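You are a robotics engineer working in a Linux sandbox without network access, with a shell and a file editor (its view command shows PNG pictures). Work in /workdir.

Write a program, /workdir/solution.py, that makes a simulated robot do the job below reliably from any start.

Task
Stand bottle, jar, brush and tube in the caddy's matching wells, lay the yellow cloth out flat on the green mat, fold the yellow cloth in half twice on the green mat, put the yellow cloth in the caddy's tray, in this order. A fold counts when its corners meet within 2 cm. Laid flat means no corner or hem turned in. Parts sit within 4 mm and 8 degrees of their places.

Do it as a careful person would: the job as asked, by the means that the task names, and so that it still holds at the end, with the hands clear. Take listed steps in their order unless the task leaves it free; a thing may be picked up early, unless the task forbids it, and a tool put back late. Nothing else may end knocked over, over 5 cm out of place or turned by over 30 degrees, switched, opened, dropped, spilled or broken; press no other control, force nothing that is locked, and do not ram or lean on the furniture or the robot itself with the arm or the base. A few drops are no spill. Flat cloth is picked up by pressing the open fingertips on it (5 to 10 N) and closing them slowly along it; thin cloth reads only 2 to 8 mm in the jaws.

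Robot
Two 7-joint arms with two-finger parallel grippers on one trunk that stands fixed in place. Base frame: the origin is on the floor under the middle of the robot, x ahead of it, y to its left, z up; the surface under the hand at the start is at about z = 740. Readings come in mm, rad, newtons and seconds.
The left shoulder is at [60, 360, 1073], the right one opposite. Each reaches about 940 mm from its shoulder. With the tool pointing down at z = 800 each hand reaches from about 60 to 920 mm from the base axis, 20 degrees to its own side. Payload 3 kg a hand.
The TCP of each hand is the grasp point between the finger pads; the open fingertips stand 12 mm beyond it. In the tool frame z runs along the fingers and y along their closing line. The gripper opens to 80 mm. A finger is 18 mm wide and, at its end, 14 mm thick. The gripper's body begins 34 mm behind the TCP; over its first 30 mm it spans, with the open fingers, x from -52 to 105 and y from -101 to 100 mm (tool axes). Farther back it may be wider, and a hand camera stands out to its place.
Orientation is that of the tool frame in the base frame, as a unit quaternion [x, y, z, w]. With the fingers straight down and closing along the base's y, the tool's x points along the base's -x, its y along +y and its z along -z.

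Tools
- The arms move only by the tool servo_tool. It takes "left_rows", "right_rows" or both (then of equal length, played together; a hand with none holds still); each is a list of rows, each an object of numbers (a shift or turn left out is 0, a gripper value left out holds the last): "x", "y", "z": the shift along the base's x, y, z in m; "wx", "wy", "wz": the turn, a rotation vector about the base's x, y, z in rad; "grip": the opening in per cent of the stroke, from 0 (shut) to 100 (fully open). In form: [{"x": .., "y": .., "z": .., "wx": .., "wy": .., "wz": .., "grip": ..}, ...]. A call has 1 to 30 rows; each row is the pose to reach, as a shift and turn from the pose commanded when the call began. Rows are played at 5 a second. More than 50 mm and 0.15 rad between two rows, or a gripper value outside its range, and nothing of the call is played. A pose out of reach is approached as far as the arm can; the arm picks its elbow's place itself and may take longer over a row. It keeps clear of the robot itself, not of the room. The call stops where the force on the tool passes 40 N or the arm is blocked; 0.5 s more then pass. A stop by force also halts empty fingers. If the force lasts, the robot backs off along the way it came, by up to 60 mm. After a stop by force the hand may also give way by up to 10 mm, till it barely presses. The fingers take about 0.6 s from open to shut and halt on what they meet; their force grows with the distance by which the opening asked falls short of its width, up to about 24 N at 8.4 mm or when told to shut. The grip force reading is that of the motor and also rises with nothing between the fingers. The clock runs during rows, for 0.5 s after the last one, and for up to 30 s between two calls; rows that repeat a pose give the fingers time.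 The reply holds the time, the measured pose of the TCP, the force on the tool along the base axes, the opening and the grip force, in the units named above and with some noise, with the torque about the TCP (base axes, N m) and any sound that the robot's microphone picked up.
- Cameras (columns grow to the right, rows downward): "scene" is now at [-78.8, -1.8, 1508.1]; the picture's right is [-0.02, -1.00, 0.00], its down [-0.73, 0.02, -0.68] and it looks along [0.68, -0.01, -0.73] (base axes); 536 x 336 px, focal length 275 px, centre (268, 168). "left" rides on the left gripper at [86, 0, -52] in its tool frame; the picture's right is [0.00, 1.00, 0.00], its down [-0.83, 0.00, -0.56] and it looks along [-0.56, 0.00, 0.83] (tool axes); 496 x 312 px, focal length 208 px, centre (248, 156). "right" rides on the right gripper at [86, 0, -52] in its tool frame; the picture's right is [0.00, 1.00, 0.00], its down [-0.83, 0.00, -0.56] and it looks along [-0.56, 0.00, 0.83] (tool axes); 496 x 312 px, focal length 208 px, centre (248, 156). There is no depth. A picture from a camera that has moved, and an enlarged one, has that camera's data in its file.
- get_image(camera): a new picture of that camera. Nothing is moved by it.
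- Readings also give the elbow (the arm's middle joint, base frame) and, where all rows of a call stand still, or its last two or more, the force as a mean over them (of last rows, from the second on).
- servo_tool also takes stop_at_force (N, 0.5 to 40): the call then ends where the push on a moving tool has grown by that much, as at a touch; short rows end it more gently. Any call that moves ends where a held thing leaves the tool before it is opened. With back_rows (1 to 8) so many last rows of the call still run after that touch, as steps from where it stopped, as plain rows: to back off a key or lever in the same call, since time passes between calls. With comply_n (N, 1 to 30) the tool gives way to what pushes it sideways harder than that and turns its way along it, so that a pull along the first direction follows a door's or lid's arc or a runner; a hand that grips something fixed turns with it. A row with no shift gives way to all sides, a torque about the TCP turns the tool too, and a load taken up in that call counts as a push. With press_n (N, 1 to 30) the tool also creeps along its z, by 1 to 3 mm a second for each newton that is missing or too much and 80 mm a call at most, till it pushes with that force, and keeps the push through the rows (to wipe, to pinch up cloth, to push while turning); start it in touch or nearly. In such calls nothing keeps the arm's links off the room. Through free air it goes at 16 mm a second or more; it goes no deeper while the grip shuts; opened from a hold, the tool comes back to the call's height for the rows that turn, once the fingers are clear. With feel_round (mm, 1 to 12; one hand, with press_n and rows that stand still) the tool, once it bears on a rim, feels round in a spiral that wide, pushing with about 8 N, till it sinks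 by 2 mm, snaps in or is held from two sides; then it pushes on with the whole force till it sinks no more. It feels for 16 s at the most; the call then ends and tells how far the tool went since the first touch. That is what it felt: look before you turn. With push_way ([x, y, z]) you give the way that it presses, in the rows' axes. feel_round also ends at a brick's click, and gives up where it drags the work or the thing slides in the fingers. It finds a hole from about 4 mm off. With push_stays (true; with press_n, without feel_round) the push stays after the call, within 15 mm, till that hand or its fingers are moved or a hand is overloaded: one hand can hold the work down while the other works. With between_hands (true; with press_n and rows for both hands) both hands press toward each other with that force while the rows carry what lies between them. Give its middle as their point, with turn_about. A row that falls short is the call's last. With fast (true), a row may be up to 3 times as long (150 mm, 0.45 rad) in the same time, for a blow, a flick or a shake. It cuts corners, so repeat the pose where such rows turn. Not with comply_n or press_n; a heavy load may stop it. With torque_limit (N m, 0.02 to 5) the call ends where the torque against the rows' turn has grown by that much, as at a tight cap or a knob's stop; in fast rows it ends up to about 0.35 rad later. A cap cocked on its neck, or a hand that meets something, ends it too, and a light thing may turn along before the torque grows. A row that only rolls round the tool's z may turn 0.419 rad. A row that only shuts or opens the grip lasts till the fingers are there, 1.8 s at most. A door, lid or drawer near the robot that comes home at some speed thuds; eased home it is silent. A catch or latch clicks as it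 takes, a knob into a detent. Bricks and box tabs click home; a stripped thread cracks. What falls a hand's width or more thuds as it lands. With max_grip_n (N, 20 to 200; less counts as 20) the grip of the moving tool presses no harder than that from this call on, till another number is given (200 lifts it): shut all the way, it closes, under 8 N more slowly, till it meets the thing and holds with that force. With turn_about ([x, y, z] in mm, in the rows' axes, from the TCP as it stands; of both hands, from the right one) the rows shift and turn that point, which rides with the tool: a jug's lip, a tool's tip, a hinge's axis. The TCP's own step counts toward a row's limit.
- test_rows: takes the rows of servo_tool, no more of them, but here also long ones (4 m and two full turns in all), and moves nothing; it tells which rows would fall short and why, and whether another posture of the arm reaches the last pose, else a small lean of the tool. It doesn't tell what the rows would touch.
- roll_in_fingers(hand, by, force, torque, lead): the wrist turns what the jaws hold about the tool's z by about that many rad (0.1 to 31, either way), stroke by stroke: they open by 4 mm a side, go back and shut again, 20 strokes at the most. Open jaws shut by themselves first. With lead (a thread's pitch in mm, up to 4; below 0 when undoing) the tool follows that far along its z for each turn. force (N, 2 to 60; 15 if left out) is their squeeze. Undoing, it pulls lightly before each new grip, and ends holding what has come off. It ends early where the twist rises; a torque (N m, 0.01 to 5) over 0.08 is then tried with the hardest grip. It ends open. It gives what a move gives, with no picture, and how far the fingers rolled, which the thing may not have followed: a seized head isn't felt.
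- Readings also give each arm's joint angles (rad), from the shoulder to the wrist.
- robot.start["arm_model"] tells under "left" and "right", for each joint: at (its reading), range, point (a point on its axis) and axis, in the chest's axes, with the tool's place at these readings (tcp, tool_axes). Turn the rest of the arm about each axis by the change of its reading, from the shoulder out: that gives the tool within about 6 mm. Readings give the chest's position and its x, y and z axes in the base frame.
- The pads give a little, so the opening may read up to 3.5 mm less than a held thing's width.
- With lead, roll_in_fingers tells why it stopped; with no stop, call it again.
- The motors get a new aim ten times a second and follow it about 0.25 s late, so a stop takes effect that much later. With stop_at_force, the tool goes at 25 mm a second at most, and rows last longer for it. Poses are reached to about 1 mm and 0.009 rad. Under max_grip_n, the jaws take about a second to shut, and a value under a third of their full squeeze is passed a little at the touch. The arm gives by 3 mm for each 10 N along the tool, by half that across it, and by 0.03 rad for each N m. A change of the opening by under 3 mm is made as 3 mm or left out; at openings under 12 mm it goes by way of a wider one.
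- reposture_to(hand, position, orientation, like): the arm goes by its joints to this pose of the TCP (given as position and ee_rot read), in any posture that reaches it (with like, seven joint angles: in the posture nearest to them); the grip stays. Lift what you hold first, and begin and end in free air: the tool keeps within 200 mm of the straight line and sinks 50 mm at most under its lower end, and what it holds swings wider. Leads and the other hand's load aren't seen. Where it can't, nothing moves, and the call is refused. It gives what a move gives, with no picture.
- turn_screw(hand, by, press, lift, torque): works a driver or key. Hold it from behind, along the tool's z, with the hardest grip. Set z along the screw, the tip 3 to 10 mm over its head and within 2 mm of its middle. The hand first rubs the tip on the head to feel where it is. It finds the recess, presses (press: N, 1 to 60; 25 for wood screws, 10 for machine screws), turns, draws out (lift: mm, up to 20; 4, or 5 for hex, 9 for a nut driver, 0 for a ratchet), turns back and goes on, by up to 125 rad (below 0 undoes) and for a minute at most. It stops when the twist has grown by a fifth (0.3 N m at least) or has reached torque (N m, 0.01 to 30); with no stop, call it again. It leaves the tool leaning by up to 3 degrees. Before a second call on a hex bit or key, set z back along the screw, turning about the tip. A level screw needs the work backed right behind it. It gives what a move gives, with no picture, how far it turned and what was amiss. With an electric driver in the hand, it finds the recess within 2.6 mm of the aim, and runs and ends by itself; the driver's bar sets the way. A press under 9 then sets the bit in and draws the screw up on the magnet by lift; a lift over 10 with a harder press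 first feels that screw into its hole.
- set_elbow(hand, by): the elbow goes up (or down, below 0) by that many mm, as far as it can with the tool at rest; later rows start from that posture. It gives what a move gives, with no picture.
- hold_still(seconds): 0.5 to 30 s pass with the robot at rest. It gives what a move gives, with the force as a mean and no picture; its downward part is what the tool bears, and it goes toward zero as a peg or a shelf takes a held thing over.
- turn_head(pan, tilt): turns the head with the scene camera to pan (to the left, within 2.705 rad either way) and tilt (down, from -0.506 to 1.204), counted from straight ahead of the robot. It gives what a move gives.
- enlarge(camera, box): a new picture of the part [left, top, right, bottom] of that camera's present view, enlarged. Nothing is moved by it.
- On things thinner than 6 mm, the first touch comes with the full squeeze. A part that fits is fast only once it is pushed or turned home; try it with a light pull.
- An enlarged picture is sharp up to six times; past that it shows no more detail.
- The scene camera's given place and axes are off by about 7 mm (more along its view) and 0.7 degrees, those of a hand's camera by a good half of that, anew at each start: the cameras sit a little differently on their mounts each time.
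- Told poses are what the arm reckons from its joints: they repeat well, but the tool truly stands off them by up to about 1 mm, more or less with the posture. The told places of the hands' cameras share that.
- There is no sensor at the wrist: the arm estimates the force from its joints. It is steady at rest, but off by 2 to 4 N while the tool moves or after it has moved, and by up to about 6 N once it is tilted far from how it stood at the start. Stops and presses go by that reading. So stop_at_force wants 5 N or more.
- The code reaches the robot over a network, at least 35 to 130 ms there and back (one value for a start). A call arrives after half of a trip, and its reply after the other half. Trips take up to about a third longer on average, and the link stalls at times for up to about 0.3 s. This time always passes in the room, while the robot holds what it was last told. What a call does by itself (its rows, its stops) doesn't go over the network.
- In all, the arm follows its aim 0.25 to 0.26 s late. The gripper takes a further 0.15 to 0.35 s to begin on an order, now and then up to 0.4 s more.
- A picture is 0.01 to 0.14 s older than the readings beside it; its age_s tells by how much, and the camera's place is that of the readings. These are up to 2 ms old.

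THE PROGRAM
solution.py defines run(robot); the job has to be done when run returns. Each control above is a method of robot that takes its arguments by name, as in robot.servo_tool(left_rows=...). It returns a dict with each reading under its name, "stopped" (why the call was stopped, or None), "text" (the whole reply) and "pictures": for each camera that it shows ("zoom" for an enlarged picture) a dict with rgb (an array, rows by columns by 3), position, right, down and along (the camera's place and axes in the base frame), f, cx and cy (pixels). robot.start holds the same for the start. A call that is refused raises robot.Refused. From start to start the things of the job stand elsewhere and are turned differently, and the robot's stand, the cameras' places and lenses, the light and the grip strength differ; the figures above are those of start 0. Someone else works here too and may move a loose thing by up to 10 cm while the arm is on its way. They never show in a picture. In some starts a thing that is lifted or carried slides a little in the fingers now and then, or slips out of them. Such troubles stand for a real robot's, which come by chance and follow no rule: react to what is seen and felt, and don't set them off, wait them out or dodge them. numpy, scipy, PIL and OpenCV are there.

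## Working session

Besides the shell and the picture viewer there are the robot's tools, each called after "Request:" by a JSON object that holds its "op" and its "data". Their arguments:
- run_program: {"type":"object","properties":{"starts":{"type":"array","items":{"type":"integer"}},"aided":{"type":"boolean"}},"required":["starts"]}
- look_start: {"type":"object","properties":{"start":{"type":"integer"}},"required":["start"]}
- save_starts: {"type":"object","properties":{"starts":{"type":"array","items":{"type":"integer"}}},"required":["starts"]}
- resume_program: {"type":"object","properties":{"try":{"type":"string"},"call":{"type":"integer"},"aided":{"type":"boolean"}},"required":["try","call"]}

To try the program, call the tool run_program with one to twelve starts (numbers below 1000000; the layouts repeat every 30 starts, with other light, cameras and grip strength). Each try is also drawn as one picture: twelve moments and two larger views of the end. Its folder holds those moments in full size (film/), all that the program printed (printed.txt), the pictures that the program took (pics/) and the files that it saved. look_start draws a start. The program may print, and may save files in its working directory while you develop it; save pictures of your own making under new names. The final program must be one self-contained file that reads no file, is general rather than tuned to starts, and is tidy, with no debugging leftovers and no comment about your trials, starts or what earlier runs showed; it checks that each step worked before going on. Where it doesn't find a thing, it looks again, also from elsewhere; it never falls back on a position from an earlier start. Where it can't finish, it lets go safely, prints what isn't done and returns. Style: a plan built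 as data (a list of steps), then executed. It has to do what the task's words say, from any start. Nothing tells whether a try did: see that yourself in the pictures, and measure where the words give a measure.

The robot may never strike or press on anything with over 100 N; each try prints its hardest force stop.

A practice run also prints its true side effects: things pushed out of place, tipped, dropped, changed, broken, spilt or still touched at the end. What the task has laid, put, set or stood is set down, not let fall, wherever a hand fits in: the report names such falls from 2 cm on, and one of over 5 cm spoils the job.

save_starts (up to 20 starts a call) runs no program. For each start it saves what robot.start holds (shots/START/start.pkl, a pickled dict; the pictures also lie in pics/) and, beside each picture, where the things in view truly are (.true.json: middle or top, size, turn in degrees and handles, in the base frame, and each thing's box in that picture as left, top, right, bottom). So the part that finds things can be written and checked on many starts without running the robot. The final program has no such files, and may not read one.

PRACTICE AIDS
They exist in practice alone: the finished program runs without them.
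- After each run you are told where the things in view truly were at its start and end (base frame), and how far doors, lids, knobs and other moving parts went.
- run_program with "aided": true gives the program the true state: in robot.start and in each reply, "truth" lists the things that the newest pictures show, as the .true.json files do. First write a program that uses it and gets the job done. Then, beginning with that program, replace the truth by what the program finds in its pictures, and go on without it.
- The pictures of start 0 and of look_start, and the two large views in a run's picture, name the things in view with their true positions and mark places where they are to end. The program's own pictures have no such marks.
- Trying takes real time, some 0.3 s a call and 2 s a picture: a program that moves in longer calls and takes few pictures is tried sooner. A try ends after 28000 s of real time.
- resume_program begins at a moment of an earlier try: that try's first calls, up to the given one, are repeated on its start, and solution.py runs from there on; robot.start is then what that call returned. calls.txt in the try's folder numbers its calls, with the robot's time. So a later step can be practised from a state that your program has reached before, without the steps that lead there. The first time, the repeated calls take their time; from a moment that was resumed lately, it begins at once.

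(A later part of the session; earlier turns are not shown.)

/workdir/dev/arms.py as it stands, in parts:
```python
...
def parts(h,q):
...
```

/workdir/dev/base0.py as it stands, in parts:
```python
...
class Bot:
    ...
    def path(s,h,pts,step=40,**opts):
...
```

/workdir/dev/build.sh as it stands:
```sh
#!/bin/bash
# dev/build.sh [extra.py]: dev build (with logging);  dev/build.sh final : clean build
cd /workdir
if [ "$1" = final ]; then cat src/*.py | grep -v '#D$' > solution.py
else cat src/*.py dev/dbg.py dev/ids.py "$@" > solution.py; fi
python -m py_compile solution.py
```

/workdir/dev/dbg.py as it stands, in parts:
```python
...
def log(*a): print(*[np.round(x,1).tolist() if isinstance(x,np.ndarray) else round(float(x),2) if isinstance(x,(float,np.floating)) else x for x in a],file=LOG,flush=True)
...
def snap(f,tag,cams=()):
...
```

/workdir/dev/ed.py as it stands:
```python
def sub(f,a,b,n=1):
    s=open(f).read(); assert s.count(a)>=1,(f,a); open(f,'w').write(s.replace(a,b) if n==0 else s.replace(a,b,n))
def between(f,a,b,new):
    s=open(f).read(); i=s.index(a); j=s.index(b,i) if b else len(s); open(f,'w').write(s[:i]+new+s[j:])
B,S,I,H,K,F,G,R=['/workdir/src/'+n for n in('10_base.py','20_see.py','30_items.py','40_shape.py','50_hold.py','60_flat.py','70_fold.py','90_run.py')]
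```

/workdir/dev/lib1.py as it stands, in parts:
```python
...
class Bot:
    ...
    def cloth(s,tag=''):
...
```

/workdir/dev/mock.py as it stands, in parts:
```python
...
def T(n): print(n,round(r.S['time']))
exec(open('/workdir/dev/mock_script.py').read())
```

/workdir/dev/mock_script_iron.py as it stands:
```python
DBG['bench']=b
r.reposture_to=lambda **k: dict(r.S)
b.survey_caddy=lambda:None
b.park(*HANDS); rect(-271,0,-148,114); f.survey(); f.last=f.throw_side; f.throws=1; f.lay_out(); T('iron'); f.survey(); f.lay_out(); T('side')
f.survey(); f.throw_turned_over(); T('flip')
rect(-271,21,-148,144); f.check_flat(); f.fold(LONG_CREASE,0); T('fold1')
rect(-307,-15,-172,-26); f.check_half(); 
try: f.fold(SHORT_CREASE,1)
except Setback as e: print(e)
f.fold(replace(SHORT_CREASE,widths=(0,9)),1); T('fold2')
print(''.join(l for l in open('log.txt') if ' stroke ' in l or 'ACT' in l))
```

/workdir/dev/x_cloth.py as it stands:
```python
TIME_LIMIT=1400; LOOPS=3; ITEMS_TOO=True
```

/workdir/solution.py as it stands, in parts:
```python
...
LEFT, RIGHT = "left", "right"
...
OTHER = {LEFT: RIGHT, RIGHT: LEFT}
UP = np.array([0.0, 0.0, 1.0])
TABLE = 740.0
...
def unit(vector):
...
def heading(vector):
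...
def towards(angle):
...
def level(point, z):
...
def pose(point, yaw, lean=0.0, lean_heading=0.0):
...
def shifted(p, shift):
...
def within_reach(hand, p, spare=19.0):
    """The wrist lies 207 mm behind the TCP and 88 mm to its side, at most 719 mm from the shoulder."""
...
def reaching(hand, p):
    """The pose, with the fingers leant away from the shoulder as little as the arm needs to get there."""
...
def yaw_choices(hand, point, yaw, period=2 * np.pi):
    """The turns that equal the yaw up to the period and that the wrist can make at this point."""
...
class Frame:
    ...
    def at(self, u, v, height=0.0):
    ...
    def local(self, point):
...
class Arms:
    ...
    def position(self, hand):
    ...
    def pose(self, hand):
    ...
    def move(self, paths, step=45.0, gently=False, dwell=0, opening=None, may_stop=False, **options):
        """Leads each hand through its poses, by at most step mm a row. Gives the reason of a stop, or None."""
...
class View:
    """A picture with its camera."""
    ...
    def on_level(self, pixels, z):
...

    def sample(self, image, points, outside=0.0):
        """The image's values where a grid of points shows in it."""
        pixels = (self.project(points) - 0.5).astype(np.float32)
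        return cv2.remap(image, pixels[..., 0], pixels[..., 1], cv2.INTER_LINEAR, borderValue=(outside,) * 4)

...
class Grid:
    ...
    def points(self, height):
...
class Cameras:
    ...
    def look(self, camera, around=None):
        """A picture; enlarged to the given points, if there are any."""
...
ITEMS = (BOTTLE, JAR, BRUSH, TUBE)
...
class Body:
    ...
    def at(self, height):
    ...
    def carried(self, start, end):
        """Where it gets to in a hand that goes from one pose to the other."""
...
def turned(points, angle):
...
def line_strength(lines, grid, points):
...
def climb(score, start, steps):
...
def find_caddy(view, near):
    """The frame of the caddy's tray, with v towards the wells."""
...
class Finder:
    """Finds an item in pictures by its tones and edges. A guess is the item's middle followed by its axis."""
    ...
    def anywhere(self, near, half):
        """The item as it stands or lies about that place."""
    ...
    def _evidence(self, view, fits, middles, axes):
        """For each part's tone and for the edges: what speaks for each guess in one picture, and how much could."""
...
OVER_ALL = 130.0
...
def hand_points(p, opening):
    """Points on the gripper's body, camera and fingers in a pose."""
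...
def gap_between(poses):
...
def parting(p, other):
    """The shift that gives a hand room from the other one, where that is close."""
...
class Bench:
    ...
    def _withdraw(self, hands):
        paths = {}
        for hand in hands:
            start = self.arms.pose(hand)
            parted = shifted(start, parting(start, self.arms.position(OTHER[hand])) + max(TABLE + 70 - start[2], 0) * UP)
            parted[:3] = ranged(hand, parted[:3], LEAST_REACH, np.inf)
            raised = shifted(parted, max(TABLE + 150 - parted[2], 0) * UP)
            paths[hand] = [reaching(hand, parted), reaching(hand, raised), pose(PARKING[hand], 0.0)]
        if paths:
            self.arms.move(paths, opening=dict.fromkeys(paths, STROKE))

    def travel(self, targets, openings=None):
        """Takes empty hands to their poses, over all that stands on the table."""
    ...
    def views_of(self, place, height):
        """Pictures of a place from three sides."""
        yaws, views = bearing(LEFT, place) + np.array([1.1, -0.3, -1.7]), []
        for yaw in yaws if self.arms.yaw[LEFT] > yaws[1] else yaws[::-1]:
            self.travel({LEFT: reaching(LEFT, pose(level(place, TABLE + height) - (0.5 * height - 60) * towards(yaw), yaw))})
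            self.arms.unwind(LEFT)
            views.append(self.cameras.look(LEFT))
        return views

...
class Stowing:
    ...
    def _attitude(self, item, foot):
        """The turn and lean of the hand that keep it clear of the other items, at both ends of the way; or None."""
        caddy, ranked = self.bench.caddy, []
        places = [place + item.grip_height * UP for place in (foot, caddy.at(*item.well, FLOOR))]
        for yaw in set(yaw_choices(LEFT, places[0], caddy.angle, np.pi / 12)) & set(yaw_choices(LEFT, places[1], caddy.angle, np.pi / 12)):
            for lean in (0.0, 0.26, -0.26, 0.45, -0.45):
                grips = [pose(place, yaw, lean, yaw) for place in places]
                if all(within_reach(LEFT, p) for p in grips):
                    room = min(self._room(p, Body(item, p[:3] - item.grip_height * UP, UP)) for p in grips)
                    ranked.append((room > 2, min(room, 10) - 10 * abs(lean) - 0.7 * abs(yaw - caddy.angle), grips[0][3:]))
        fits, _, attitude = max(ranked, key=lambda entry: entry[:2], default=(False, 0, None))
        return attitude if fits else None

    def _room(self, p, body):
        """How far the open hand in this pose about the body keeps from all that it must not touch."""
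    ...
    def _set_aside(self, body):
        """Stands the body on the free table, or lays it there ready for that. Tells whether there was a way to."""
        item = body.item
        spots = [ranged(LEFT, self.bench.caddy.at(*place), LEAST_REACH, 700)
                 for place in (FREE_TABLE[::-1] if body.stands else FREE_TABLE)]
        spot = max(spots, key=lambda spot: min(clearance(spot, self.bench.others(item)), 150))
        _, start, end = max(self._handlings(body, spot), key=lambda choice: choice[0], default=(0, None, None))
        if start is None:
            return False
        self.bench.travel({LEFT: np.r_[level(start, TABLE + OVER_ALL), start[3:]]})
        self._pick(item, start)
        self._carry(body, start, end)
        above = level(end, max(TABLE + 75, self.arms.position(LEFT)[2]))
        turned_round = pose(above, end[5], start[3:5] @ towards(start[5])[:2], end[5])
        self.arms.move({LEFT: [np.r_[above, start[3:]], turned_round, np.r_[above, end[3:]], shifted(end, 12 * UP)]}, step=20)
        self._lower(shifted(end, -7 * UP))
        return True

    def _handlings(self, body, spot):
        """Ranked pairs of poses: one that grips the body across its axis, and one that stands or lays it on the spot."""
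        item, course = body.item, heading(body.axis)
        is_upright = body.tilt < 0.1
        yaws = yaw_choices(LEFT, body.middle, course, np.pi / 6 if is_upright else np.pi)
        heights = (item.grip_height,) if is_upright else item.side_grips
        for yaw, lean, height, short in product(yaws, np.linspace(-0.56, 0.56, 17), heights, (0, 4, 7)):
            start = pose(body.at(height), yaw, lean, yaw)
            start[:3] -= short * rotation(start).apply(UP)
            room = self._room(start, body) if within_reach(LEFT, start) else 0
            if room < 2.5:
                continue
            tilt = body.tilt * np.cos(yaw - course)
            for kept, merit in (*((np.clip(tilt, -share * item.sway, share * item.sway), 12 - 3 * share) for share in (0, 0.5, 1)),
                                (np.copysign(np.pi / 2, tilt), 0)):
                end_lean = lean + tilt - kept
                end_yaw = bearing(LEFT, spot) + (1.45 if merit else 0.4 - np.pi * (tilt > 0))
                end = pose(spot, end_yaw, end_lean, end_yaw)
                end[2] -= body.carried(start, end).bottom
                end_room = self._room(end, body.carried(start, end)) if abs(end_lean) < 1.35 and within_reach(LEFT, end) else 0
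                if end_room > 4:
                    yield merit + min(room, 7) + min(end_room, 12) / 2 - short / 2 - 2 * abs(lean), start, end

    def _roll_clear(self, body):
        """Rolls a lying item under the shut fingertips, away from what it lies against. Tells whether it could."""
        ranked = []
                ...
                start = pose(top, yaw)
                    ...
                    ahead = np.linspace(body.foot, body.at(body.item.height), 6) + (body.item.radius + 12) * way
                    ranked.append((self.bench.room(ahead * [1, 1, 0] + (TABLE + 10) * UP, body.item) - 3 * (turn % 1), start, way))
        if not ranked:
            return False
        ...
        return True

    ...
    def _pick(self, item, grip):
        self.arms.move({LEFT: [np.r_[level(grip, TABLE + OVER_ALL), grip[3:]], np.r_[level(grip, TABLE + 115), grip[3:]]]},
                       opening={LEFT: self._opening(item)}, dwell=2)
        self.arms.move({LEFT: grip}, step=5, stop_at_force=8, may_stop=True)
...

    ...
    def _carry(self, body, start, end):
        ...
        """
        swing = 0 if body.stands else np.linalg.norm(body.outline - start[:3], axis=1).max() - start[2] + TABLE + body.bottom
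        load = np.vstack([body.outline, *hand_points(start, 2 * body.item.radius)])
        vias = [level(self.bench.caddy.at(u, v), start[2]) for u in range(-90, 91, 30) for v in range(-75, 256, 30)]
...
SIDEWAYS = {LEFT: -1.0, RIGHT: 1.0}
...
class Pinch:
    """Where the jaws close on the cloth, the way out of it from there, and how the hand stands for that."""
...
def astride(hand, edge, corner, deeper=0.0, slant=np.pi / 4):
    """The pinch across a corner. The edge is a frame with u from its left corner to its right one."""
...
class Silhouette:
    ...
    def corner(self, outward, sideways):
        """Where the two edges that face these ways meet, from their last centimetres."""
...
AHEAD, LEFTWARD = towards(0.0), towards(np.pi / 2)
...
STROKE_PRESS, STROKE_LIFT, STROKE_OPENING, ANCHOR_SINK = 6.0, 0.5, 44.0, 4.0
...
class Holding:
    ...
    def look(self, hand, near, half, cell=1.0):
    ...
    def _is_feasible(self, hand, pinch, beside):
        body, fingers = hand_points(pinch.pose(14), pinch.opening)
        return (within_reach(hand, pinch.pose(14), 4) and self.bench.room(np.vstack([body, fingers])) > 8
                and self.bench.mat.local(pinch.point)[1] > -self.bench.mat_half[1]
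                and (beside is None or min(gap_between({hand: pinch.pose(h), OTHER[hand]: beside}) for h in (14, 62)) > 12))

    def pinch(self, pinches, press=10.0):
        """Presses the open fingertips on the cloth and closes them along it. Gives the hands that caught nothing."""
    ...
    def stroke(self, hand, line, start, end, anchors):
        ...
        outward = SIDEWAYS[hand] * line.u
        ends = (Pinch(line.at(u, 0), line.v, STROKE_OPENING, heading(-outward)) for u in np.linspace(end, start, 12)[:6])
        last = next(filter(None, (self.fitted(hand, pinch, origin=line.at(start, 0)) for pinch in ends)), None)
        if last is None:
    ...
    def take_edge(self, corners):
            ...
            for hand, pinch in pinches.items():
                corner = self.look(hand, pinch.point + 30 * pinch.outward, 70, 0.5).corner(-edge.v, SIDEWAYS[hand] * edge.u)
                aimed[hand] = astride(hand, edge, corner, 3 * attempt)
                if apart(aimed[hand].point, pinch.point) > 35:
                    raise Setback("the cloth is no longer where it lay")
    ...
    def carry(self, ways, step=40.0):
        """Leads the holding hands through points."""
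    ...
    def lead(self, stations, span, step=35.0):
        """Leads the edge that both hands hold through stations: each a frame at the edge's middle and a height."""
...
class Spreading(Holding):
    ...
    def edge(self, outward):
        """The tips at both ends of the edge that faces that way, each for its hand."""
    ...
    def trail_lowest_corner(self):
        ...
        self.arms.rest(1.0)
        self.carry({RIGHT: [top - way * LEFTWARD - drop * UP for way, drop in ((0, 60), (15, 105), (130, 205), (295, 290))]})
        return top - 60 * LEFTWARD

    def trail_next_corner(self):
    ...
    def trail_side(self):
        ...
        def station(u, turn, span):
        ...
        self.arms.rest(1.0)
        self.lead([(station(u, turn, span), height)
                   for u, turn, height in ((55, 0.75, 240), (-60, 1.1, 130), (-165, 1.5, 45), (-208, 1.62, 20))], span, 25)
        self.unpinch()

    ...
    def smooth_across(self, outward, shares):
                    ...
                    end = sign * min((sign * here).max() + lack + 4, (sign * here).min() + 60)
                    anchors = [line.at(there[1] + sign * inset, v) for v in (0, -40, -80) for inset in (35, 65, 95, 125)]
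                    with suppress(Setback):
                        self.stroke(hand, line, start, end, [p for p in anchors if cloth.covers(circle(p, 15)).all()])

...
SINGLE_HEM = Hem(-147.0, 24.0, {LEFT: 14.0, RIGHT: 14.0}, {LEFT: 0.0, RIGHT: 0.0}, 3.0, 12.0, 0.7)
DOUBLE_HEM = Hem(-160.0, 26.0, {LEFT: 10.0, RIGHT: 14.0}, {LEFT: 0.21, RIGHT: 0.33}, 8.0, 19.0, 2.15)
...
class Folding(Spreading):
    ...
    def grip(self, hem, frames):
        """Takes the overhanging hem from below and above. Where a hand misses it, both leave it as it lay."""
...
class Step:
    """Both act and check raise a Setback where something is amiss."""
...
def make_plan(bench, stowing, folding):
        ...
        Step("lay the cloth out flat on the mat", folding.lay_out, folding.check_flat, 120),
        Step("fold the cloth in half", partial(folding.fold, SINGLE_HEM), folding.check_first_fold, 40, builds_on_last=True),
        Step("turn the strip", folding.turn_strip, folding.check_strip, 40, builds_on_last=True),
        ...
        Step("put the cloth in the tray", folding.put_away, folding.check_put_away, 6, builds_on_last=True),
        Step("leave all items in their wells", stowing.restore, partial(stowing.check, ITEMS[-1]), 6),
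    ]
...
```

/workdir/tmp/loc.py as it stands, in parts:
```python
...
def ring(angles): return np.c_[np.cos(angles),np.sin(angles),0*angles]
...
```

```bash
cd /workdir; cat > dev/unused.py <<'EOF'
import ast,re,sys
s=open('/workdir/solution.py').read(); t=ast.parse(s)
names=set()
for n in ast.walk(t):
    if isinstance(n,(ast.FunctionDef,ast.ClassDef)): names.add(n.name)
    if isinstance(n,(ast.Import,ast.ImportFrom)): names|={a.asname or a.name for a in n.names}
    if isinstance(n,ast.Attribute) and isinstance(n.ctx,ast.Store): names.add(n.attr)
for n in t.body:
    if isinstance(n,ast.Assign):
        for x in ast.walk(n):
            if isinstance(x,ast.Name) and isinstance(x.ctx,ast.Store): names.add(x.id)
for n in sorted(names):
    if len(re.findall(r'\b'+n+r'\b',s))<2: print('unused',n)
import builtins
# unused locals and undefined names
glob={n for n in names}|set(dir(builtins))
for f in ast.walk(t):
    if isinstance(f,ast.FunctionDef):
        st={x.id for x in ast.walk(f) if isinstance(x,ast.Name) and isinstance(x.ctx,ast.Store)}|{a.arg for x in ast.walk(f) if isinstance(x,ast.arguments) for a in x.args+x.kwonlyargs+[y for y in (x.vararg,x.kwarg) if y]}|{x.name for x in ast.walk(f) if isinstance(x,ast.ExceptHandler)}
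        ld={x.id for x in ast.walk(f) if isinstance(x,ast.Name) and isinstance(x.ctx,ast.Load)}
        if st-ld-{'_','self',None}: print(f.name,'unused locals',st-ld-{'_','self',None})
        if ld-st-glob: print(f.name,'free',ld-st-glob)
EOF
python dev/unused.py; cat dev/dbg.py | head -120
```

```text
unused grip_limit
unused on_level
poses free {'self'}
import pickle, os, sys
LOG=open('log.txt','w'); SHOTS=[]; DBG={'truth':None,'n':0}
def log(*a): print(*[np.round(x,1).tolist() if isinstance(x,np.ndarray) else round(float(x),2) if isinstance(x,(float,np.floating)) else x for x in a],file=LOG,flush=True)
CALLS=open('trace.txt','w')
def trace(arms,rows,options):
    R=arms.readings
    print(R['time'],len(next(iter(rows.values()))),options or '',*[f"{h[0]} {R[h+'_position']} F{R[h+'_wrist_force']} w{R[h+'_gripper_width']} g{R[h+'_grip_force']}" for h in rows],R['stopped'] or '',file=CALLS,flush=True)
    if R['stopped']: log('STOP',R['time'],R['stopped'][:90])
    elif 'short' in R['text']: log('TEXT',R['time'],[l for l in R['text'].splitlines() if 'short' in l][0][:250])
def keep(arms,camera,view):
    DBG['n']+=1; os.makedirs('views',exist_ok=True)
    pickle.dump(dict(rgb=view.rgb.astype(np.uint8),hidden=view.hidden>0,position=view.position,right=view.axes[0],down=view.axes[1],along=view.axes[2],f=view.focal,cx=view.centre[0],cy=view.centre[1],white=view.white,cam=camera,truth=DBG['truth'],
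        state={k:v for k,v in arms.readings.items() if k not in('pictures','text','arm_model')}),open('views/%03d.pkl'%DBG['n'],'wb'))
class Spy:
    def __init__(s,r): s._r=r; s.start=r.start; s.Refused=r.Refused; DBG['truth']=r.start.get('truth')
    def __getattr__(s,k):
        f=getattr(s._r,k)
        def g(**a):
            rep=f(**a)
            if k in('get_image','enlarge'): DBG['truth']=rep.get('truth')
            return rep
        return g
def true(name):
    t=_true(name)
    return t if t is None or 'cloth' in name or 'tray' in name else {k:t[k] for k in('centre','tilt','yaw')}
def _true(name):
    for t in DBG['truth'] or []:
        if name in t['name']: return t
def true_cloth(mat,tag=''):
    t=true('yellow cloth')
    if t: c=np.array(t['own_corners']); log('  TRUE',tag,'#%d'%DBG['n'],np.c_[mat.local(c),c[:,2]-740].round().astype(int).tolist(),t['lies_open'],t['top_z']-740); return c
def save(name,im): cv2.imwrite(name+'.png',np.clip(im,0,255).astype(np.uint8)[...,::-1] if im.ndim==3 else np.clip(im,0,255).astype(np.uint8))
import traceback
def meet(tc):
    d=np.linalg.norm(tc[:,None]-tc[None],axis=2); return np.sort([d[i,j] for i in range(4) for j in range(i)]).round()
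def shape(f):
    m=f.bench.mat; t=true('yellow cloth'); tc=np.array(t['own_corners']) if t else None
    try: c=f.cloth.quadrilateral()
    except Setback: log(' shape none',round(f.cloth.area/100)); return
    c=np.roll(c,-np.argmin(c@(m.u+m.v)),0)
    off=np.linalg.norm(c[:,None,:2]-tc[None,:,:2],axis=2).min(1) if t else np.zeros(0)
    log(' shape',m.local(c).round(),'sides',np.linalg.norm(c-np.roll(c,-1,0),axis=1).round(),'stray',round(np.abs(f.cloth.offsets(c)).max()),'gaps',f.cloth.gaps(c).round(),'trueoff',off.round(),'meet',meet(tc) if t else [],'area',round(f.cloth.area/100))
def setback(name,e):
    log('SETBACK',DBG['bench'].arms.readings['time'],name[:22],':',str(e)[:70],[fr.name for fr in traceback.extract_tb(sys.exc_info()[2])][1:4])
def done(name,arms): log('DONE',arms.readings['time'],name)
def prepare(robot):
    DBG['sid']=start_id(robot); globals().update(VARIANT(DBG['sid'])); log('VARIANT',DBG['sid'],VARIANT(DBG['sid'])); return Spy(robot)
def trimmed(plan,bench,folding):
    DBG['bench']=bench
    return [s for s in plan if (ITEMS_TOO or 'well' not in s.name) and (CLOTH_TOO or 'cloth' not in s.name)]
def swing_test(f,samples):
    if not SWING or DBG.get('swung'): return
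    DBG['swung']=1; f.arms.follow({h:p[:3] for h,p in samples.items()},fast=True); log('SWING t0',f.arms.readings['time'])
    for k in range(10):
        r=f.arms.robot.get_image(camera='scene'); t=true('yellow cloth')
        if t: c=np.array(t['own_corners']); c=c[np.argsort(c[:,2])[:2]]; log('SWING',r.get('time'),f.bench.mat.local(c)[:,1].round(),(c[:,2]-740).round())
    f.arms.move({h:p[0] for h,p in samples.items()},step=15,gently=True); f.arms.rest(3.0)
SWING=False; ITEMS_TOO=True; CLOTH_TOO=True
def VARIANT(s): return {}
def shake_test(f,lane,span): pass
SKIP=()
def trimmed(plan,bench,folding):
    DBG['bench']=bench
    for s in plan:
        if any(s.name.startswith(k) if k[-1]!='$' else s.name==k[:-1] for k in SKIP):
            def once(s=s,act=s.act): s.act=act
            s.act=once
    return [s for s in plan if (ITEMS_TOO or 'well' not in s.name) and (CLOTH_TOO or 'cloth' not in s.name)]
FROM=None; TRIES=1
def trimmed(plan,bench,folding):
    DBG['bench']=bench
    if FROM:
        i=[s.name for s in plan].index(FROM); rest=[replace(s,tries=TRIES,builds_on_last=False) for s in plan[i:-1]]
        return [plan[0],plan[5]]+rest
    return [s for s in plan if (ITEMS_TOO or 'well' not in s.name) and (CLOTH_TOO or 'cloth' not in s.name)]
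def close_ups(f,hand,k):
    c=f.corners(f.cloth)[k]; f.cameras.look(hand,circle(c,45)); true_cloth(f.bench.mat,'closeup')
LOOPS=0
_trimmed=trimmed
def trimmed(plan,bench,folding):
    p=_trimmed(plan,bench,folding)
    return p+[replace(s) for k in range(LOOPS) for s in plan[5:12]]
ORACLE=(13.5,22)
def oracle(f,stage):
    t=true('yellow cloth'); tc=np.array(t['own_corners']) if t else np.zeros((4,3)); m=meet(tc); n0=DBG['n']
    fr=f.bench.mat if stage<3 else Frame(f.bench.caddy.origin,f.bench.caddy.angle+np.pi/2); hand=RIGHT if stage<3 else LEFT
    key=tuple(tc.round().ravel())
    if DBG.get('key')!=key:
        DBG['key']=key
        q=f.cloth.quadrilateral(); q=np.roll(q,-np.argmin(q@(fr.u+fr.v)),0)
        for k,su in ((0,-1),(1,1)):
            out=unit(su*fr.u-fr.v)
            with suppress(Setback):
                f.bench.travel({hand:reaching(hand,pose(level(q[k],TABLE+(115 if stage<3 else 140))+(55 if stage<3 else 40)*out,yaw_choices(hand,q[k],heading(-out))[0]))})
                f.cameras.look(hand,circle(q[k]-12*out,42))
        log('CHECK',stage,n0,DBG['n'],m)
    if stage==1 and m[1]>ORACLE[0] or stage==2 and m[-1]>ORACLE[1]: raise Setback('oracle')
def snap(f,tag,cams=()):
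    n0=DBG['n']+1
    for c in cams or ['scene']: f.cameras.look(c)
    true_cloth(f.bench.mat,tag); log(' snap',tag,'#%d'%n0,f.arms.readings['time'],'w',*[f.arms.width(h) for h in HANDS],'g',*[f.arms.squeeze(h) for h in HANDS])
def close_ups(f,hand,*ks):
    with suppress(Setback):
        for k in ks:
            c=f.corners(f.cloth)[k]; f.cameras.look(hand,circle(c,40)); true_cloth(f.bench.mat,'closeup')
```

```bash
cd /workdir; sed -n 125,140p src/20_see.py; echo ...; sed -n 186,197p src/20_see.py; echo ...; sed -n 222,233p src/20_see.py; echo ...; sed -n 268,322p src/20_see.py; grep -n "on_level\|grip_limit" -r dev/*.py src/*.py | head
```

```text
def find_brink(views, mat, mat_half):
    """The v of the table's edge: the clearest line between plain greys that runs before the mat."""
    steps, contrast = np.arange(-80.0, -8.0, 0.5) - mat_half[1], 0
    for view in views:
        points = mat.at(*np.meshgrid(mat.local(view.position)[0] + np.arange(-200.0, 201.0, 2.0), steps))
        tones = view.sample(view.tones, points)
        is_plain = view.shows(points) & (np.abs(tones[..., 1:]).max(2) < 0.25)
        change = np.linalg.norm(ndimage.gaussian_filter(tones, (2, 2, 0), order=(1, 0, 0)), axis=2)
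        contrast += (np.minimum(change, 0.08) * ndimage.binary_erosion(is_plain, np.ones((9, 9)), border_value=1)).mean(1)
    log(" brink", steps[np.argmax(contrast)], contrast.max() * 1000, 1000 * contrast[np.abs(steps - steps[np.argmax(contrast)]) > 4].max(), 1000 * np.median(contrast))  #D
    if contrast.max() < 2 * np.median(contrast):
        raise Setback("the table's edge is not in sight")
    return steps[np.argmax(contrast)]

...
    for angle in np.radians(np.arange(0, 360, 1.5)):
        kernel = np.zeros((141, 141), np.float32)
        cells = np.round(turned(rims, angle) / 3 + 70).astype(int)
        np.add.at(kernel, (cells[:, 1], cells[:, 0]), 1.0)
        cell, score = best_cell(cv2.filter2D(broad, -1, kernel, borderType=cv2.BORDER_CONSTANT))
        guesses.append((score, 3.0 * cell[0] - 399, 3.0 * cell[1] - 399, angle))
    fits = [climb(lambda x: line_strength(lines, grid, turned(rims, x[2]) + x[:2]), np.array(guess[1:]), [1.5, 1.5, 0.01])
            for guess in sorted(guesses)[-6:]]
    (u, v, angle), strength = max(fits, key=lambda fit: fit[1])
    log("caddy", u, v, angle, strength)  #D
    if strength < 0.17:
        raise Setback("the caddy is not in sight")
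...
    def __init__(self, item, views):
        self.item, self.views = item, views
        self.fits = [[np.minimum(1.5 * view.likeness(tone), 1) * (1 - view.hidden) for *_, tone in item.parts]
                     for view in views]
        self.faces, edges = [], []
        ring = circle(np.zeros(3), 1.0)
        for low, high, radius, _ in item.parts:
            face = [(radius * way + h * UP, way) for way in ring[[-8, -4, 0, 4, 8]] for h in np.linspace(low + 2, high - 2, 5)]
            edges += [(radius * way + h * UP, way, 0 * UP) for way in ring[12::24] for h in np.arange(low + 2, high, 6)]
            for end, outward in ((0, -UP), (item.height, UP)):
                if end in (low, high):
                    face += [(share * radius * way + end * UP, outward * 2 * radius / (high - low))
...
        middles = Grid(Frame(near, 0.0), half, cell).points(FLOOR + self.item.height / 2).reshape(-1, 3)
        return np.c_[middles, np.tile(UP, (len(middles), 1))]

    def _peaks(self, near, half):
        """The three places in the room where all pictures show most of the first part's tone."""
        grid, heights = Grid(Frame(near, 0.0), half, 4.0), np.arange(8, 112, 6)
        room = np.array([cv2.GaussianBlur(sum(view.sample(fits[0], grid.points(height))
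                                              for view, fits in zip(self.views, self.fits)), (0, 0), self.item.parts[0][2] / 8)
                         for height in heights])
        peaks = np.argwhere(room == ndimage.maximum_filter(room, 9))
        peaks = peaks[np.argsort(-room[tuple(peaks.T)])[:3]]
        return grid.place(peaks[:, :0:-1], heights[peaks[:, 0]])

    def _improve(self, guesses, spread):
        """Varies the best guesses less and less; gives the body of the very best one."""
        rng = np.random.default_rng(0)
        for share in 0.75 ** np.arange(10):
            best = guesses[np.argsort(-self._scores(guesses))[:24]]
            guesses = np.vstack([best, np.repeat(best, 20, 0) + share * rng.normal(0, spread, (20 * len(best), 6))])
            guesses[:, 3:] = unit(guesses[:, 3:])
        scores = self._scores(guesses)
        middle, axis = guesses[np.argmax(scores)].reshape(2, 3)
        return Body(self.item, middle - self.item.height / 2 * axis, axis, scores.max())

    def _scores(self, guesses):
        middles, axes = guesses[:, :3], guesses[:, 3:]
        telling, *others, edges = self._shares(guesses)
        bottoms = (middles[:, 2] - TABLE - np.abs(axes[:, 2]) * self.item.height / 2
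                   - np.hypot(axes[:, 0], axes[:, 1]) * self.item.radius)
        resting = np.exp(-np.abs(bottoms - np.clip(bottoms, -6, RIM + 4)) / 20)
        return (telling + 0.2) ** 0.7 * np.prod(np.add(others, 0.2), 0) ** 0.5 * edges ** 1.5 * resting

    def _shares(self, guesses):
        sums = sum(self._evidence(view, fits, guesses[:, :3], guesses[:, 3:]) for view, fits in zip(self.views, self.fits))
        return sums[:, 0] / (sums[:, 1] + 1e-6)

    def _evidence(self, view, fits, middles, axes):
        """For each part's tone and for the edges: what speaks for each guess in one picture, and how much could."""
        feet, eye = (middles - self.item.height / 2 * axes)[:, None], unit(view.position - middles)
        side = unit(np.cross(axes, eye))
        frames = np.stack([np.cross(side, axes), side, axes], 1)
        facing = (frames @ eye[..., None])[..., 0]
        evidence = []
        for (points, normals), fit in zip(self.faces, fits):
            weights, points = np.maximum(facing @ normals.T, 0), feet + points @ frames
            evidence.append((weights * view.sample(fit, points), weights * (0.3 + 0.7 * view.shows(points))))
        points, sideways, endways = self.edges
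        weights, points = (facing @ sideways.T) * (facing @ endways.T) <= 0, feet + points @ frames
        step = max(1.0, 1.3 * np.linalg.norm(view.position - middles[0]) / view.focal) * unit(sideways + endways) @ frames
        change = (view.sample(view.tones, points + step) - view.sample(view.tones, points - step)) * [1, 2, 2]
        contrast, shown = np.minimum(np.linalg.norm(change, axis=-1), 1) ** 0.5, view.shows(points)
        evidence.append((weights * shown * contrast, weights * (0.3 + 0.7 * shown)))
        return np.array([np.sum(pair, -1) for pair in evidence])


dev/cc.py:13:        t=tc[np.argmin(np.linalg.norm(tc-c,axis=1))]; p=(g.frame.local(v.on_level(v.project(t),742))+32)/.33
dev/cu.py:12:            c=v.on_level(np.array(v.rgb.shape[1::-1])/2,742); o=np.argsort(np.linalg.norm(tc-c,axis=1))
dev/cu.py:23:        p=(g.frame.local(v.on_level(v.project(t),743))+32)/.33; cv2.circle(im,(int(p[0]),len(im)-int(p[1])),1,(255,0,0),-1)
dev/mock.py:30:        v=View(p,0,np.ones(3)); px=np.stack(np.meshgrid(np.arange(v.rgb.shape[1]),np.arange(v.rgb.shape[0])),-1)+.5; X=v.on_level(px,742)[...,:2]
dev/tq.py:21:            for t in tc: p=(g.frame.local(v.on_level(v.project(t),748))+105)/.8; cv2.circle(im,(int(p[0]),len(im)-int(p[1])),2,(255,0,0),-1)
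src/10_base.py:146:        self.grip_limit = 200
src/10_base.py:306:    def on_level(self, pixels, z):
```

```bash
cd /workdir; cp -r src /tmp/src_before_tidy; cat > /tmp/e4.py <<'EOF'
import sys; sys.path.insert(0,'/workdir/dev')
from ed import *
sub(B,"        self.grip_limit = 200\n","")
between(B,"    def on_level(","    def sample(","")
open('/workdir/dev/dbg.py','a').write('''
def _on_level(self, pixels, z):
    rays = self.rays(pixels)
    return self.position + rays * (z - self.position[2]) / rays[..., 2:]
View.on_level=_on_level
''')
sub(S,'''        contrast += (np.minimum(change, 0.08) * ndimage.binary_erosion(is_plain, np.ones((9, 9)), border_value=1)).mean(1)
''','''        is_amid_plain = ndimage.binary_erosion(is_plain, np.ones((9, 9)), border_value=1)
        contrast += (np.minimum(change, 0.08) * is_amid_plain).mean(1)
''')
sub(S,'''    fits = [climb(lambda x: line_strength(lines, grid, turned(rims, x[2]) + x[:2]), np.array(guess[1:]), [1.5, 1.5, 0.01])
            for guess in sorted(guesses)[-6:]]
''','''    fits = [climb(lambda x: line_strength(lines, grid, turned(rims, x[2]) + x[:2]), np.array(guess), [1.5, 1.5, 0.01])
            for _, *guess in sorted(guesses)[-6:]]
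''')
sub(S,'''            face = [(radius * way + h * UP, way) for way in ring[[-8, -4, 0, 4, 8]] for h in np.linspace(low + 2, high - 2, 5)]
''','''            face = [(radius * way + h * UP, way)
                    for way in ring[[-8, -4, 0, 4, 8]] for h in np.linspace(low + 2, high - 2, 5)]
''')
sub(S,'''        room = np.array([cv2.GaussianBlur(sum(view.sample(fits[0], grid.points(height))
                                              for view, fits in zip(self.views, self.fits)), (0, 0), self.item.parts[0][2] / 8)
                         for height in heights])
''','''        layers = (sum(view.sample(fits[0], grid.points(height)) for view, fits in zip(self.views, self.fits))
                  for height in heights)
        room = np.array([cv2.GaussianBlur(layer, (0, 0), self.item.parts[0][2] / 8) for layer in layers])
''')
sub(S,'''        sums = sum(self._evidence(view, fits, guesses[:, :3], guesses[:, 3:]) for view, fits in zip(self.views, self.fits))
''','''        middles, axes = guesses[:, :3], guesses[:, 3:]
        sums = sum(self._evidence(view, fits, middles, axes) for view, fits in zip(self.views, self.fits))
''')
sub(S,'''        step = max(1.0, 1.3 * np.linalg.norm(view.position - middles[0]) / view.focal) * unit(sideways + endways) @ frames
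''','''        pixel = np.linalg.norm(view.position - middles[0]) / view.focal
        step = max(1.0, 1.3 * pixel) * unit(sideways + endways) @ frames
''')
sub(I,'''            parted = shifted(start, parting(start, self.arms.position(OTHER[hand])) + max(TABLE + 70 - start[2], 0) * UP)
''','''            rise = max(TABLE + 70 - start[2], 0) * UP
            parted = shifted(start, parting(start, self.arms.position(OTHER[hand])) + rise)
''')
sub(I,'''            self.travel({LEFT: reaching(LEFT, pose(level(place, TABLE + height) - (0.5 * height - 60) * towards(yaw), yaw))})
''','''            point = level(place, TABLE + height) - (0.5 * height - 60) * towards(yaw)
            self.travel({LEFT: reaching(LEFT, pose(point, yaw))})
''')
sub(I,'''        for yaw in set(yaw_choices(LEFT, places[0], caddy.angle, np.pi / 12)) & set(yaw_choices(LEFT, places[1], caddy.angle, np.pi / 12)):
''','''        here, there = (set(yaw_choices(LEFT, place, caddy.angle, np.pi / 12)) for place in places)
        for yaw in here & there:
''')
sub(I,'''                    ranked.append((room > 2, min(room, 10) - 10 * abs(lean) - 0.7 * abs(yaw - caddy.angle), grips[0][3:]))
''','''                    merit = min(room, 10) - 10 * abs(lean) - 0.7 * abs(yaw - caddy.angle)
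                    ranked.append((room > 2, merit, grips[0][3:]))
''')
sub(I,'''        self.arms.move({LEFT: [np.r_[above, start[3:]], turned_round, np.r_[above, end[3:]], shifted(end, 12 * UP)]}, step=20)
''','''        path = [np.r_[above, start[3:]], turned_round, np.r_[above, end[3:]], shifted(end, 12 * UP)]
        self.arms.move({LEFT: path}, step=20)
''')
sub(I,'"""Ranked pairs of poses: one that grips the body across its axis, and one that stands or lays it on the spot."""','"""Ranked pairs of poses: one grips the body across its axis, the other stands or lays it on the spot."""')
sub(I,'''            for kept, merit in (*((np.clip(tilt, -share * item.sway, share * item.sway), 12 - 3 * share) for share in (0, 0.5, 1)),
                                (np.copysign(np.pi / 2, tilt), 0)):
''','''            stood = [(np.clip(tilt, -share * item.sway, share * item.sway), 12 - 3 * share) for share in (0, 0.5, 1)]
            for kept, merit in (*stood, (np.copysign(np.pi / 2, tilt), 0)):
''')
sub(I,'''                end_room = self._room(end, body.carried(start, end)) if abs(end_lean) < 1.35 and within_reach(LEFT, end) else 0
''','''                is_reached = abs(end_lean) < 1.35 and within_reach(LEFT, end)
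                end_room = self._room(end, body.carried(start, end)) if is_reached else 0
''')
sub(I,'''                    ranked.append((self.bench.room(ahead * [1, 1, 0] + (TABLE + 10) * UP, body.item) - 3 * (turn % 1), start, way))
''','''                    room = self.bench.room(ahead * [1, 1, 0] + (TABLE + 10) * UP, body.item)
                    ranked.append((room - 3 * (turn % 1), start, way))
''')
sub(I,'''        self.arms.move({LEFT: [np.r_[level(grip, TABLE + OVER_ALL), grip[3:]], np.r_[level(grip, TABLE + 115), grip[3:]]]},
''','''        self.arms.move({LEFT: [np.r_[level(grip, TABLE + height), grip[3:]] for height in (OVER_ALL, 115)]},
''')
sub(I,'''        swing = 0 if body.stands else np.linalg.norm(body.outline - start[:3], axis=1).max() - start[2] + TABLE + body.bottom
''','''        arm = np.linalg.norm(body.outline - start[:3], axis=1).max()
        swing = 0 if body.stands else arm - start[2] + TABLE + body.bottom
''')
sub(K,'''        body, fingers = hand_points(pinch.pose(14), pinch.opening)
        return (within_reach(hand, pinch.pose(14), 4) and self.bench.room(np.vstack([body, fingers])) > 8
                and self.bench.mat.local(pinch.point)[1] > -self.bench.mat_half[1]
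                and (beside is None or min(gap_between({hand: pinch.pose(h), OTHER[hand]: beside}) for h in (14, 62)) > 12))
''','''        low, high = pinch.pose(14), pinch.pose(62)
        return (within_reach(hand, low, 4) and self.bench.room(np.vstack(hand_points(low, pinch.opening))) > 8
                and self.bench.mat.local(pinch.point)[1] > -self.bench.mat_half[1]
                and (beside is None or min(gap_between({hand: p, OTHER[hand]: beside}) for p in (low, high)) > 12))
''')
sub(K,'''        ends = (Pinch(line.at(u, 0), line.v, STROKE_OPENING, heading(-outward)) for u in np.linspace(end, start, 12)[:6])
''','''        ends = (Pinch(point, line.v, STROKE_OPENING, heading(-outward))
                for point in line.at(np.linspace(end, start, 12)[:6], 0))
''')
sub(K,'''                corner = self.look(hand, pinch.point + 30 * pinch.outward, 70, 0.5).corner(-edge.v, SIDEWAYS[hand] * edge.u)
                aimed[hand] = astride(hand, edge, corner, 3 * attempt)
''','''                cloth = self.look(hand, pinch.point + 30 * pinch.outward, 70, 0.5)
                aimed[hand] = astride(hand, edge, cloth.corner(-edge.v, SIDEWAYS[hand] * edge.u), 3 * attempt)
''')
sub(F,'''        self.carry({RIGHT: [top - way * LEFTWARD - drop * UP for way, drop in ((0, 60), (15, 105), (130, 205), (295, 290))]})
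''','''        self.carry({RIGHT: [top - way * LEFTWARD - drop * UP
                            for way, drop in ((0, 60), (15, 105), (130, 205), (295, 290))]})
''')
sub(F,'''        self.lead([(station(u, turn, span), height)
                   for u, turn, height in ((55, 0.75, 240), (-60, 1.1, 130), (-165, 1.5, 45), (-208, 1.62, 20))], span, 25)
''','''        way = ((55, 0.75, 240), (-60, 1.1, 130), (-165, 1.5, 45), (-208, 1.62, 20))
        self.lead([(station(u, turn, span), height) for u, turn, height in way], span, 25)
''')
sub(F,'''                    anchors = [line.at(there[1] + sign * inset, v) for v in (0, -40, -80) for inset in (35, 65, 95, 125)]
''','''                    anchors = [line.at(there[1] + sign * inset, v)
                               for v in (0, -40, -80) for inset in (35, 65, 95, 125)]
''')
between(R,"        Step(\"fold the cloth in half\"","        Step(\"leave all",'''        *[Step(name, act, check, tries, builds_on_last=True) for name, act, check, tries in (
            ("fold the cloth in half", partial(folding.fold, SINGLE_HEM), folding.check_first_fold, 40),
            ("turn the strip", folding.turn_strip, folding.check_strip, 40),
            ("fold the cloth in half again", partial(folding.fold, DOUBLE_HEM), folding.check_second_fold, 40),
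            ("turn the packet", folding.turn_packet, folding.check_packet, 40),
            ("put the cloth in the tray", folding.put_away, folding.check_put_away, 6))],
''')
EOF
python /tmp/e4.py; dev/build.sh final; awk 'length>120{print FILENAME":"FNR": "length": "$0}' solution.py; python dev/unused.py; dev/build.sh dev/x_cloth.py; cat dev/mock.py | head -70; time python dev/mock.py 2>&1 | tail -30
```

```text
poses free {'self'}
# smoke test of the motion code with a kinematic stand-in: python dev/mock.py [dx dy]
import sys,os,pickle; os.makedirs('/workdir/tmp/mock',exist_ok=True); os.chdir('/workdir/tmp/mock')
exec(open('/workdir/solution.py').read())
def keep(*a): pass
DBG['sid']=0
class Fake:
    class Refused(Exception): pass
    def __init__(s):
        s.start=pickle.load(open('/workdir/shots/0/start.pkl','rb')); s.S={k:v for k,v in s.start.items() if k not in('pictures','arm_model')}; s.S.update(stopped=None,text=''); s.poly=None; s.least=1e9; s.taut=240
    def servo_tool(s,left_rows=None,right_rows=None,**o):
        n=0; P={}
        for h,rows in ((LEFT,left_rows),(RIGHT,right_rows)):
            if not rows: continue
            assert 1<=len(rows)<=30 and n in(0,len(rows)); n=len(rows); k=3 if o.get('fast') else 1
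            A=np.array([[0]*6]+[[r.get(c,0) for c in('x','y','z','wx','wy','wz')] for r in rows],float)
            assert np.linalg.norm(np.diff(A[:,:3],axis=0),axis=1).max()<=.05*k,'row too long'
            R=Rotation.from_rotvec(A[:,3:]); assert (R[1:]*R[:-1].inv()).magnitude().max()<=.15*k,'row turns too far'
            s.S[h+'_position']=list(np.array(s.S[h+'_position'])+1000*A[-1,:3]); s.S[h+'_ee_rot']=list((R[-1]*Rotation.from_quat(s.S[h+'_ee_rot'])).as_quat())
            if o.get('press_n'): s.S[h+'_position'][2]=754
            g=[r['grip'] for r in rows if 'grip' in r]
            if g: assert 0<=min(g) and max(g)<=100; s.S[h+'_gripper_width']=max(g[-1]*.8,3.5); s.S[h+'_grip_force']=24*(g[-1]==0)
        if o.get('stop_at_force')==6 and right_rows and abs(right_rows[-1].get('z',0))<1e-6:
            d=np.subtract(s.S['right_position'],s.S['left_position']); s.S['right_position']=list(s.S['left_position']+unit(d)*s.taut); return dict(s.S,stopped='force')
        s.S['time']+=n*.2+.5; return dict(s.S)
    def hold_still(s,seconds): s.S['time']+=seconds; return dict(s.S)
    def pic(s,camera):
        if camera=='scene': p=dict(s.start['pictures']['scene'])
        else:
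            R=Rotation.from_quat(s.S[camera+'_ee_rot']); p=dict(position=s.S[camera+'_position']+R.apply([86,0,-52]),right=R.apply([0,1,0]),down=R.apply([-.829,0,-.559]),along=R.apply([-.559,0,.829]),f=208,cx=248,cy=156,rgb=np.zeros((312,496,3)))
        v=View(p,0,np.ones(3)); px=np.stack(np.meshgrid(np.arange(v.rgb.shape[1]),np.arange(v.rgb.shape[0])),-1)+.5; X=v.on_level(px,742)[...,:2]
        im=np.full(v.rgb.shape,200,np.uint8); inside=v.rays(px)[...,2]<0
        for a,b in zip(s.poly,np.roll(s.poly,-1,0)): inside&=(b[0]-a[0])*(X[...,1]-a[1])-(b[1]-a[1])*(X[...,0]-a[0])>0
        im[inside]=(210,170,30); p['rgb']=im; return p
    def get_image(s,camera): return dict(s.S,pictures={camera:s.pic(camera)})
    def enlarge(s,camera,box): return dict(s.S,pictures={'zoom':s.pic(camera)})
d=np.array([*map(float,sys.argv[1:3])] or [0,0])
r=Fake(); b=Bench(r); b.mat=m=Frame(np.array([827,-191.])+d,-np.pi/4); b.mat_half=np.array([310,185.]); b.caddy=Frame(m.at(-435,-54),m.angle); b.bodies={i:Body(i,b.caddy.at(*i.well,FLOOR),UP) for i in ITEMS}
b.cameras.white={c:np.full(3,200.) for c in('scene',LEFT,RIGHT)}
f=Folding(b)
def rect(u0,u1,v0,v1): r.poly=m.at([u0,u1,u1,u0],[v0,v0,v1,v1])
def tri(tip,d): r.poly=np.array([tip,tip-150*d+140*across(d),tip-150*d-140*across(d)])
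_f=Arms.follow
def follow(s,samples,*a,**k):
    P={h:samples[h] if h in samples else [s.pose(h)]*len(next(iter(samples.values()))) for h in HANDS}
    g=min(gap_between({LEFT:l,RIGHT:q}) for l,q in zip(P[LEFT],P[RIGHT])); room=min(b.room(np.vstack(hand_points(p,s.width(h)))) for h in samples for p in samples[h])
    far=[h for h in samples for p in samples[h] if not within_reach(h,p,3) or p[5] not in yaw_choices(h,p,p[5])]
    if g<10 or room<6 or far: print('  !',[x.name for x in __import__('traceback').extract_stack()[1:-1]],'gap',round(g),'room',round(room),far[:1])
    return _f(s,samples,*a,**k)
Arms.follow=follow
def T(n): print(n,round(r.S['time']))
exec(open('/workdir/dev/mock_script.py').read())
fold1 39
  ! ['<module>', 'fold', 'take_at_edge', 'slide', 'move'] gap 34 room 3 []
  ! ['<module>', 'fold', 'take_at_edge', 'slide', 'shift', 'move'] gap 34 room 3 []
fold2 99
  ! ['<module>', 'put_away', 'take_at_edge', 'slide', 'move'] gap 36 room 3 []
  ! ['<module>', 'put_away', 'take_at_edge', 'slide', 'shift', 'move'] gap 36 room 3 []
  ! ['<module>', 'put_away', 'lay_down', 'shift', 'move'] gap 50 room 5 []
tray 159
real	0m13.155s
user	0m12.584s
sys	0m0.757s
```

```bash
cd /workdir; cat dev/mock_script.py; ls dev; cat > /tmp/t1.py <<'EOF'
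import os,sys,pickle,glob
os.chdir('/workdir/tmp/mock')
exec(open('/workdir/solution.py').read())
def load(p):
    d=pickle.load(open(p,'rb')); v=View(d,0,d['white']); v.hidden=d['hidden'].astype(np.float32); return v,d
P=sorted(glob.glob('/workdir/runs/058_start87/views/*.pkl'))
V=[load(p) for p in P[:12]]
print([d['cam'] for v,d in V])
T={t['name']:t for t in V[0][1]['truth']}; print({k:t['centre'] for k,t in T.items()})
L=[v for v,d in V if d['cam']=='left'][2:5]
tray=[t for k,t in T.items() if 'tray' in k or 'caddy' in k][0]
c=find_caddy(L[1],np.array(tray['centre'],float)); print(c)
for it in ITEMS:
    b=Finder(it,L).anywhere(c.at(0,45),300); print(it.name,b.foot.round(),b.score)
EOF
python /tmp/t1.py
```

```text
DBG['bench']=b
r.reposture_to=lambda **k: dict(r.S)
b.survey_caddy=lambda:None
find_brink=lambda *a:-205.
b.park(*HANDS)
def hook(name,fn):
    old=getattr(f,name)
    def new(*a,**k): out=old(*a,**k); fn(*a); return out
    setattr(f,name,new)
hook('grip',lambda hem,fr: rect(*((-293,-1) if hem is SINGLE_HEM else (-233,-87)),-207,-30))
rect(-271,21,-148,144); f.survey(); f.fold(SINGLE_HEM); T('fold1'); rect(-293,-1,-156,-10); f.check_first_fold()
f.turn_strip(); rect(-233,-87,-180,112); f.check_strip(); f.fold(DOUBLE_HEM); T('fold2'); rect(-233,-87,-160,-14); f.check_second_fold(); f.turn_packet(); rect(-233,-87,-173,-27); f.check_packet(); f.put_away(); T('tray'); rect(-508,-362,-127,19); f.check_put_away(); f.survey()
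air.py
arms.py
base0.py
build.sh
callof.py
cc.py
chain.py
cu.py
dbg.py
ed.py
edge.py
f1.py
f2.py
f3.py
f4.py
f5.py
fd.py
fe.py
first.py
fo.py
fq.py
hand.py
hv.py
ids.py
ik.py
jw.py
last.sh
lay.py
lib1.py
lib2.py
mock.py
mock_script.py
mock_script_full.py
mock_script_iron.py
off.py
old
pa.py
pads.py
pm.py
pushed.py
pv.py
px.py
sets.py
sheet.py
si.py
stub.py
sum.py
throws.py
tl.py
tq.py
tucks.py
tz.py
unused.py
vc.py
vn.py
vo.py
vs.py
vt.py
vv.py
x_clamp.py
x_cloth.py
x_data.py
x_drop.py
x_edge.py
x_flat.py
x_fold.py
x_fold2.py
x_gap.py
x_iron.py
x_items.py
x_lib.py
x_pinch.py
x_reach.py
x_rest.py
x_rub.py
x_shake.py
x_tray.py
x_unfold.py
['scene', 'right', 'right', 'left', 'left', 'left', 'left', 'left', 'left', 'left', 'left', 'left']Traceback (most recent call last):
  File "/tmp/t1.py", line 9, in <module>
    T={t['name']:t for t in V[0][1]['truth']}; print({k:t['centre'] for k,t in T.items()})
                                                        ~^^^^^^^^^^
KeyError: 'centre'
```

```bash
cd /workdir; sed -i "s/print({k:t\['centre'\] for k,t in T.items()})/print({k:t.get('centre') for k,t in T.items()})/; s/^tray=.*/tray=[t for k,t in T.items() if ('tray' in k or 'caddy' in k) and 'centre' in t][0]/" /tmp/t1.py; python /tmp/t1.py; sed 's/mock_script.py/mock_script_iron.py/' dev/mock.py > /tmp/mock2.py; python /tmp/mock2.py 2>&1 | tail; cat dev/mock_script_full.py | head -20
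```

```text
['scene', 'right', 'right', 'left', 'left', 'left', 'left', 'left', 'left', 'left', 'left', 'left']
{'alcohol bottle': [477.0, 223.0, 788.0], 'flux jar': [481.0, 78.0, 765.0], 'dusting brush': [407.0, 145.0, 783.0], 'swab tube': [548.0, 152.0, 778.0], 'yellow cloth': [819.0, -133.0, 758.0], 'green mat': None, "caddy's tray": None, 'cleaning caddy': [506.0, 173.0, 751.0]}
Frame(origin=array([480.74549302, 147.76590851, 740.        ]), angle=np.float64(-0.7824744020921646))
bottle [477. 223. 747.] 0.4232131308907337
jar [480.  78. 748.] 0.47745218699731823
brush [407. 145. 746.] 0.6660519194620166
tube [548. 152. 746.] 0.3808046519650481
  ! ['<module>', 'lay_out', 'smooth', 'smooth_across', 'stroke', 'travel', 'move'] gap 25 room 20 ['right']
iron 48
side 81
flip 164
Traceback (most recent call last):
  File "/tmp/mock2.py", line 51, in <module>
    exec(open('/workdir/dev/mock_script_iron.py').read())
    ~~~~^^^^^^^^^^^^^^^^^^^^^^^^^^^^^^^^^^^^^^^^^^^^^^^^^
  File "<string>", line 6, in <module>
NameError: name 'LONG_CREASE' is not defined
DBG['bench']=b
r.reposture_to=lambda **k: dict(r.S)
b.survey_caddy=lambda:None
def placed(L): rect(-155-L/2,-155+L/2,-172,-26)
b.park(*HANDS); rect(-80,80,-80,50); f.survey(); f.take_hem(); n=f.trail_lowest_corner(); tri(n-20*LEFTWARD,LEFTWARD); f.take_tip(LEFT,n,LEFTWARD); r.taut=330
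n=f.trail_next_corner(); tri(n+20*AHEAD+20*LEFTWARD,-AHEAD); f.take_tip(RIGHT,n,-AHEAD); r.taut=240; f.trail_side(); T('spread')
rect(-265,27,-160,120); f.survey(); f.lay_out(); T('near'); rect(-271,21,-148,144); f.check_flat(); f.lay_out(); T('side'); f.flicks=3; f.survey(); r.taut=274; f.lay_out(); T('turn')
f.survey(); f.fold(LONG_CREASE,0); T('fold1'); placed(292); f.check_half()
f.fold(SHORT_CREASE,1); T('fold2'); placed(146); f.check_quarter(); f.put_away(); T('tray'); rect(-508,-362,-127,19); f.check_put_away(); f.survey()
f.take_hem(); f.trail_lowest_corner(); f.let_go()
rect(-290,0,-148,142); f.survey(); f.take_edge(f.edge(-m.v)); f.swing_round(f.lane(-145)); f.let_go(); T('letgo2')
```

```bash
cd /workdir; dev/build.sh final; grep -c "log(\|true_cloth\|snap(" solution.py; wc -l solution.py; mkdir -p builds; cp solution.py builds/059.py; cp -r src builds/src059
```

```text
1
2034 solution.py
```

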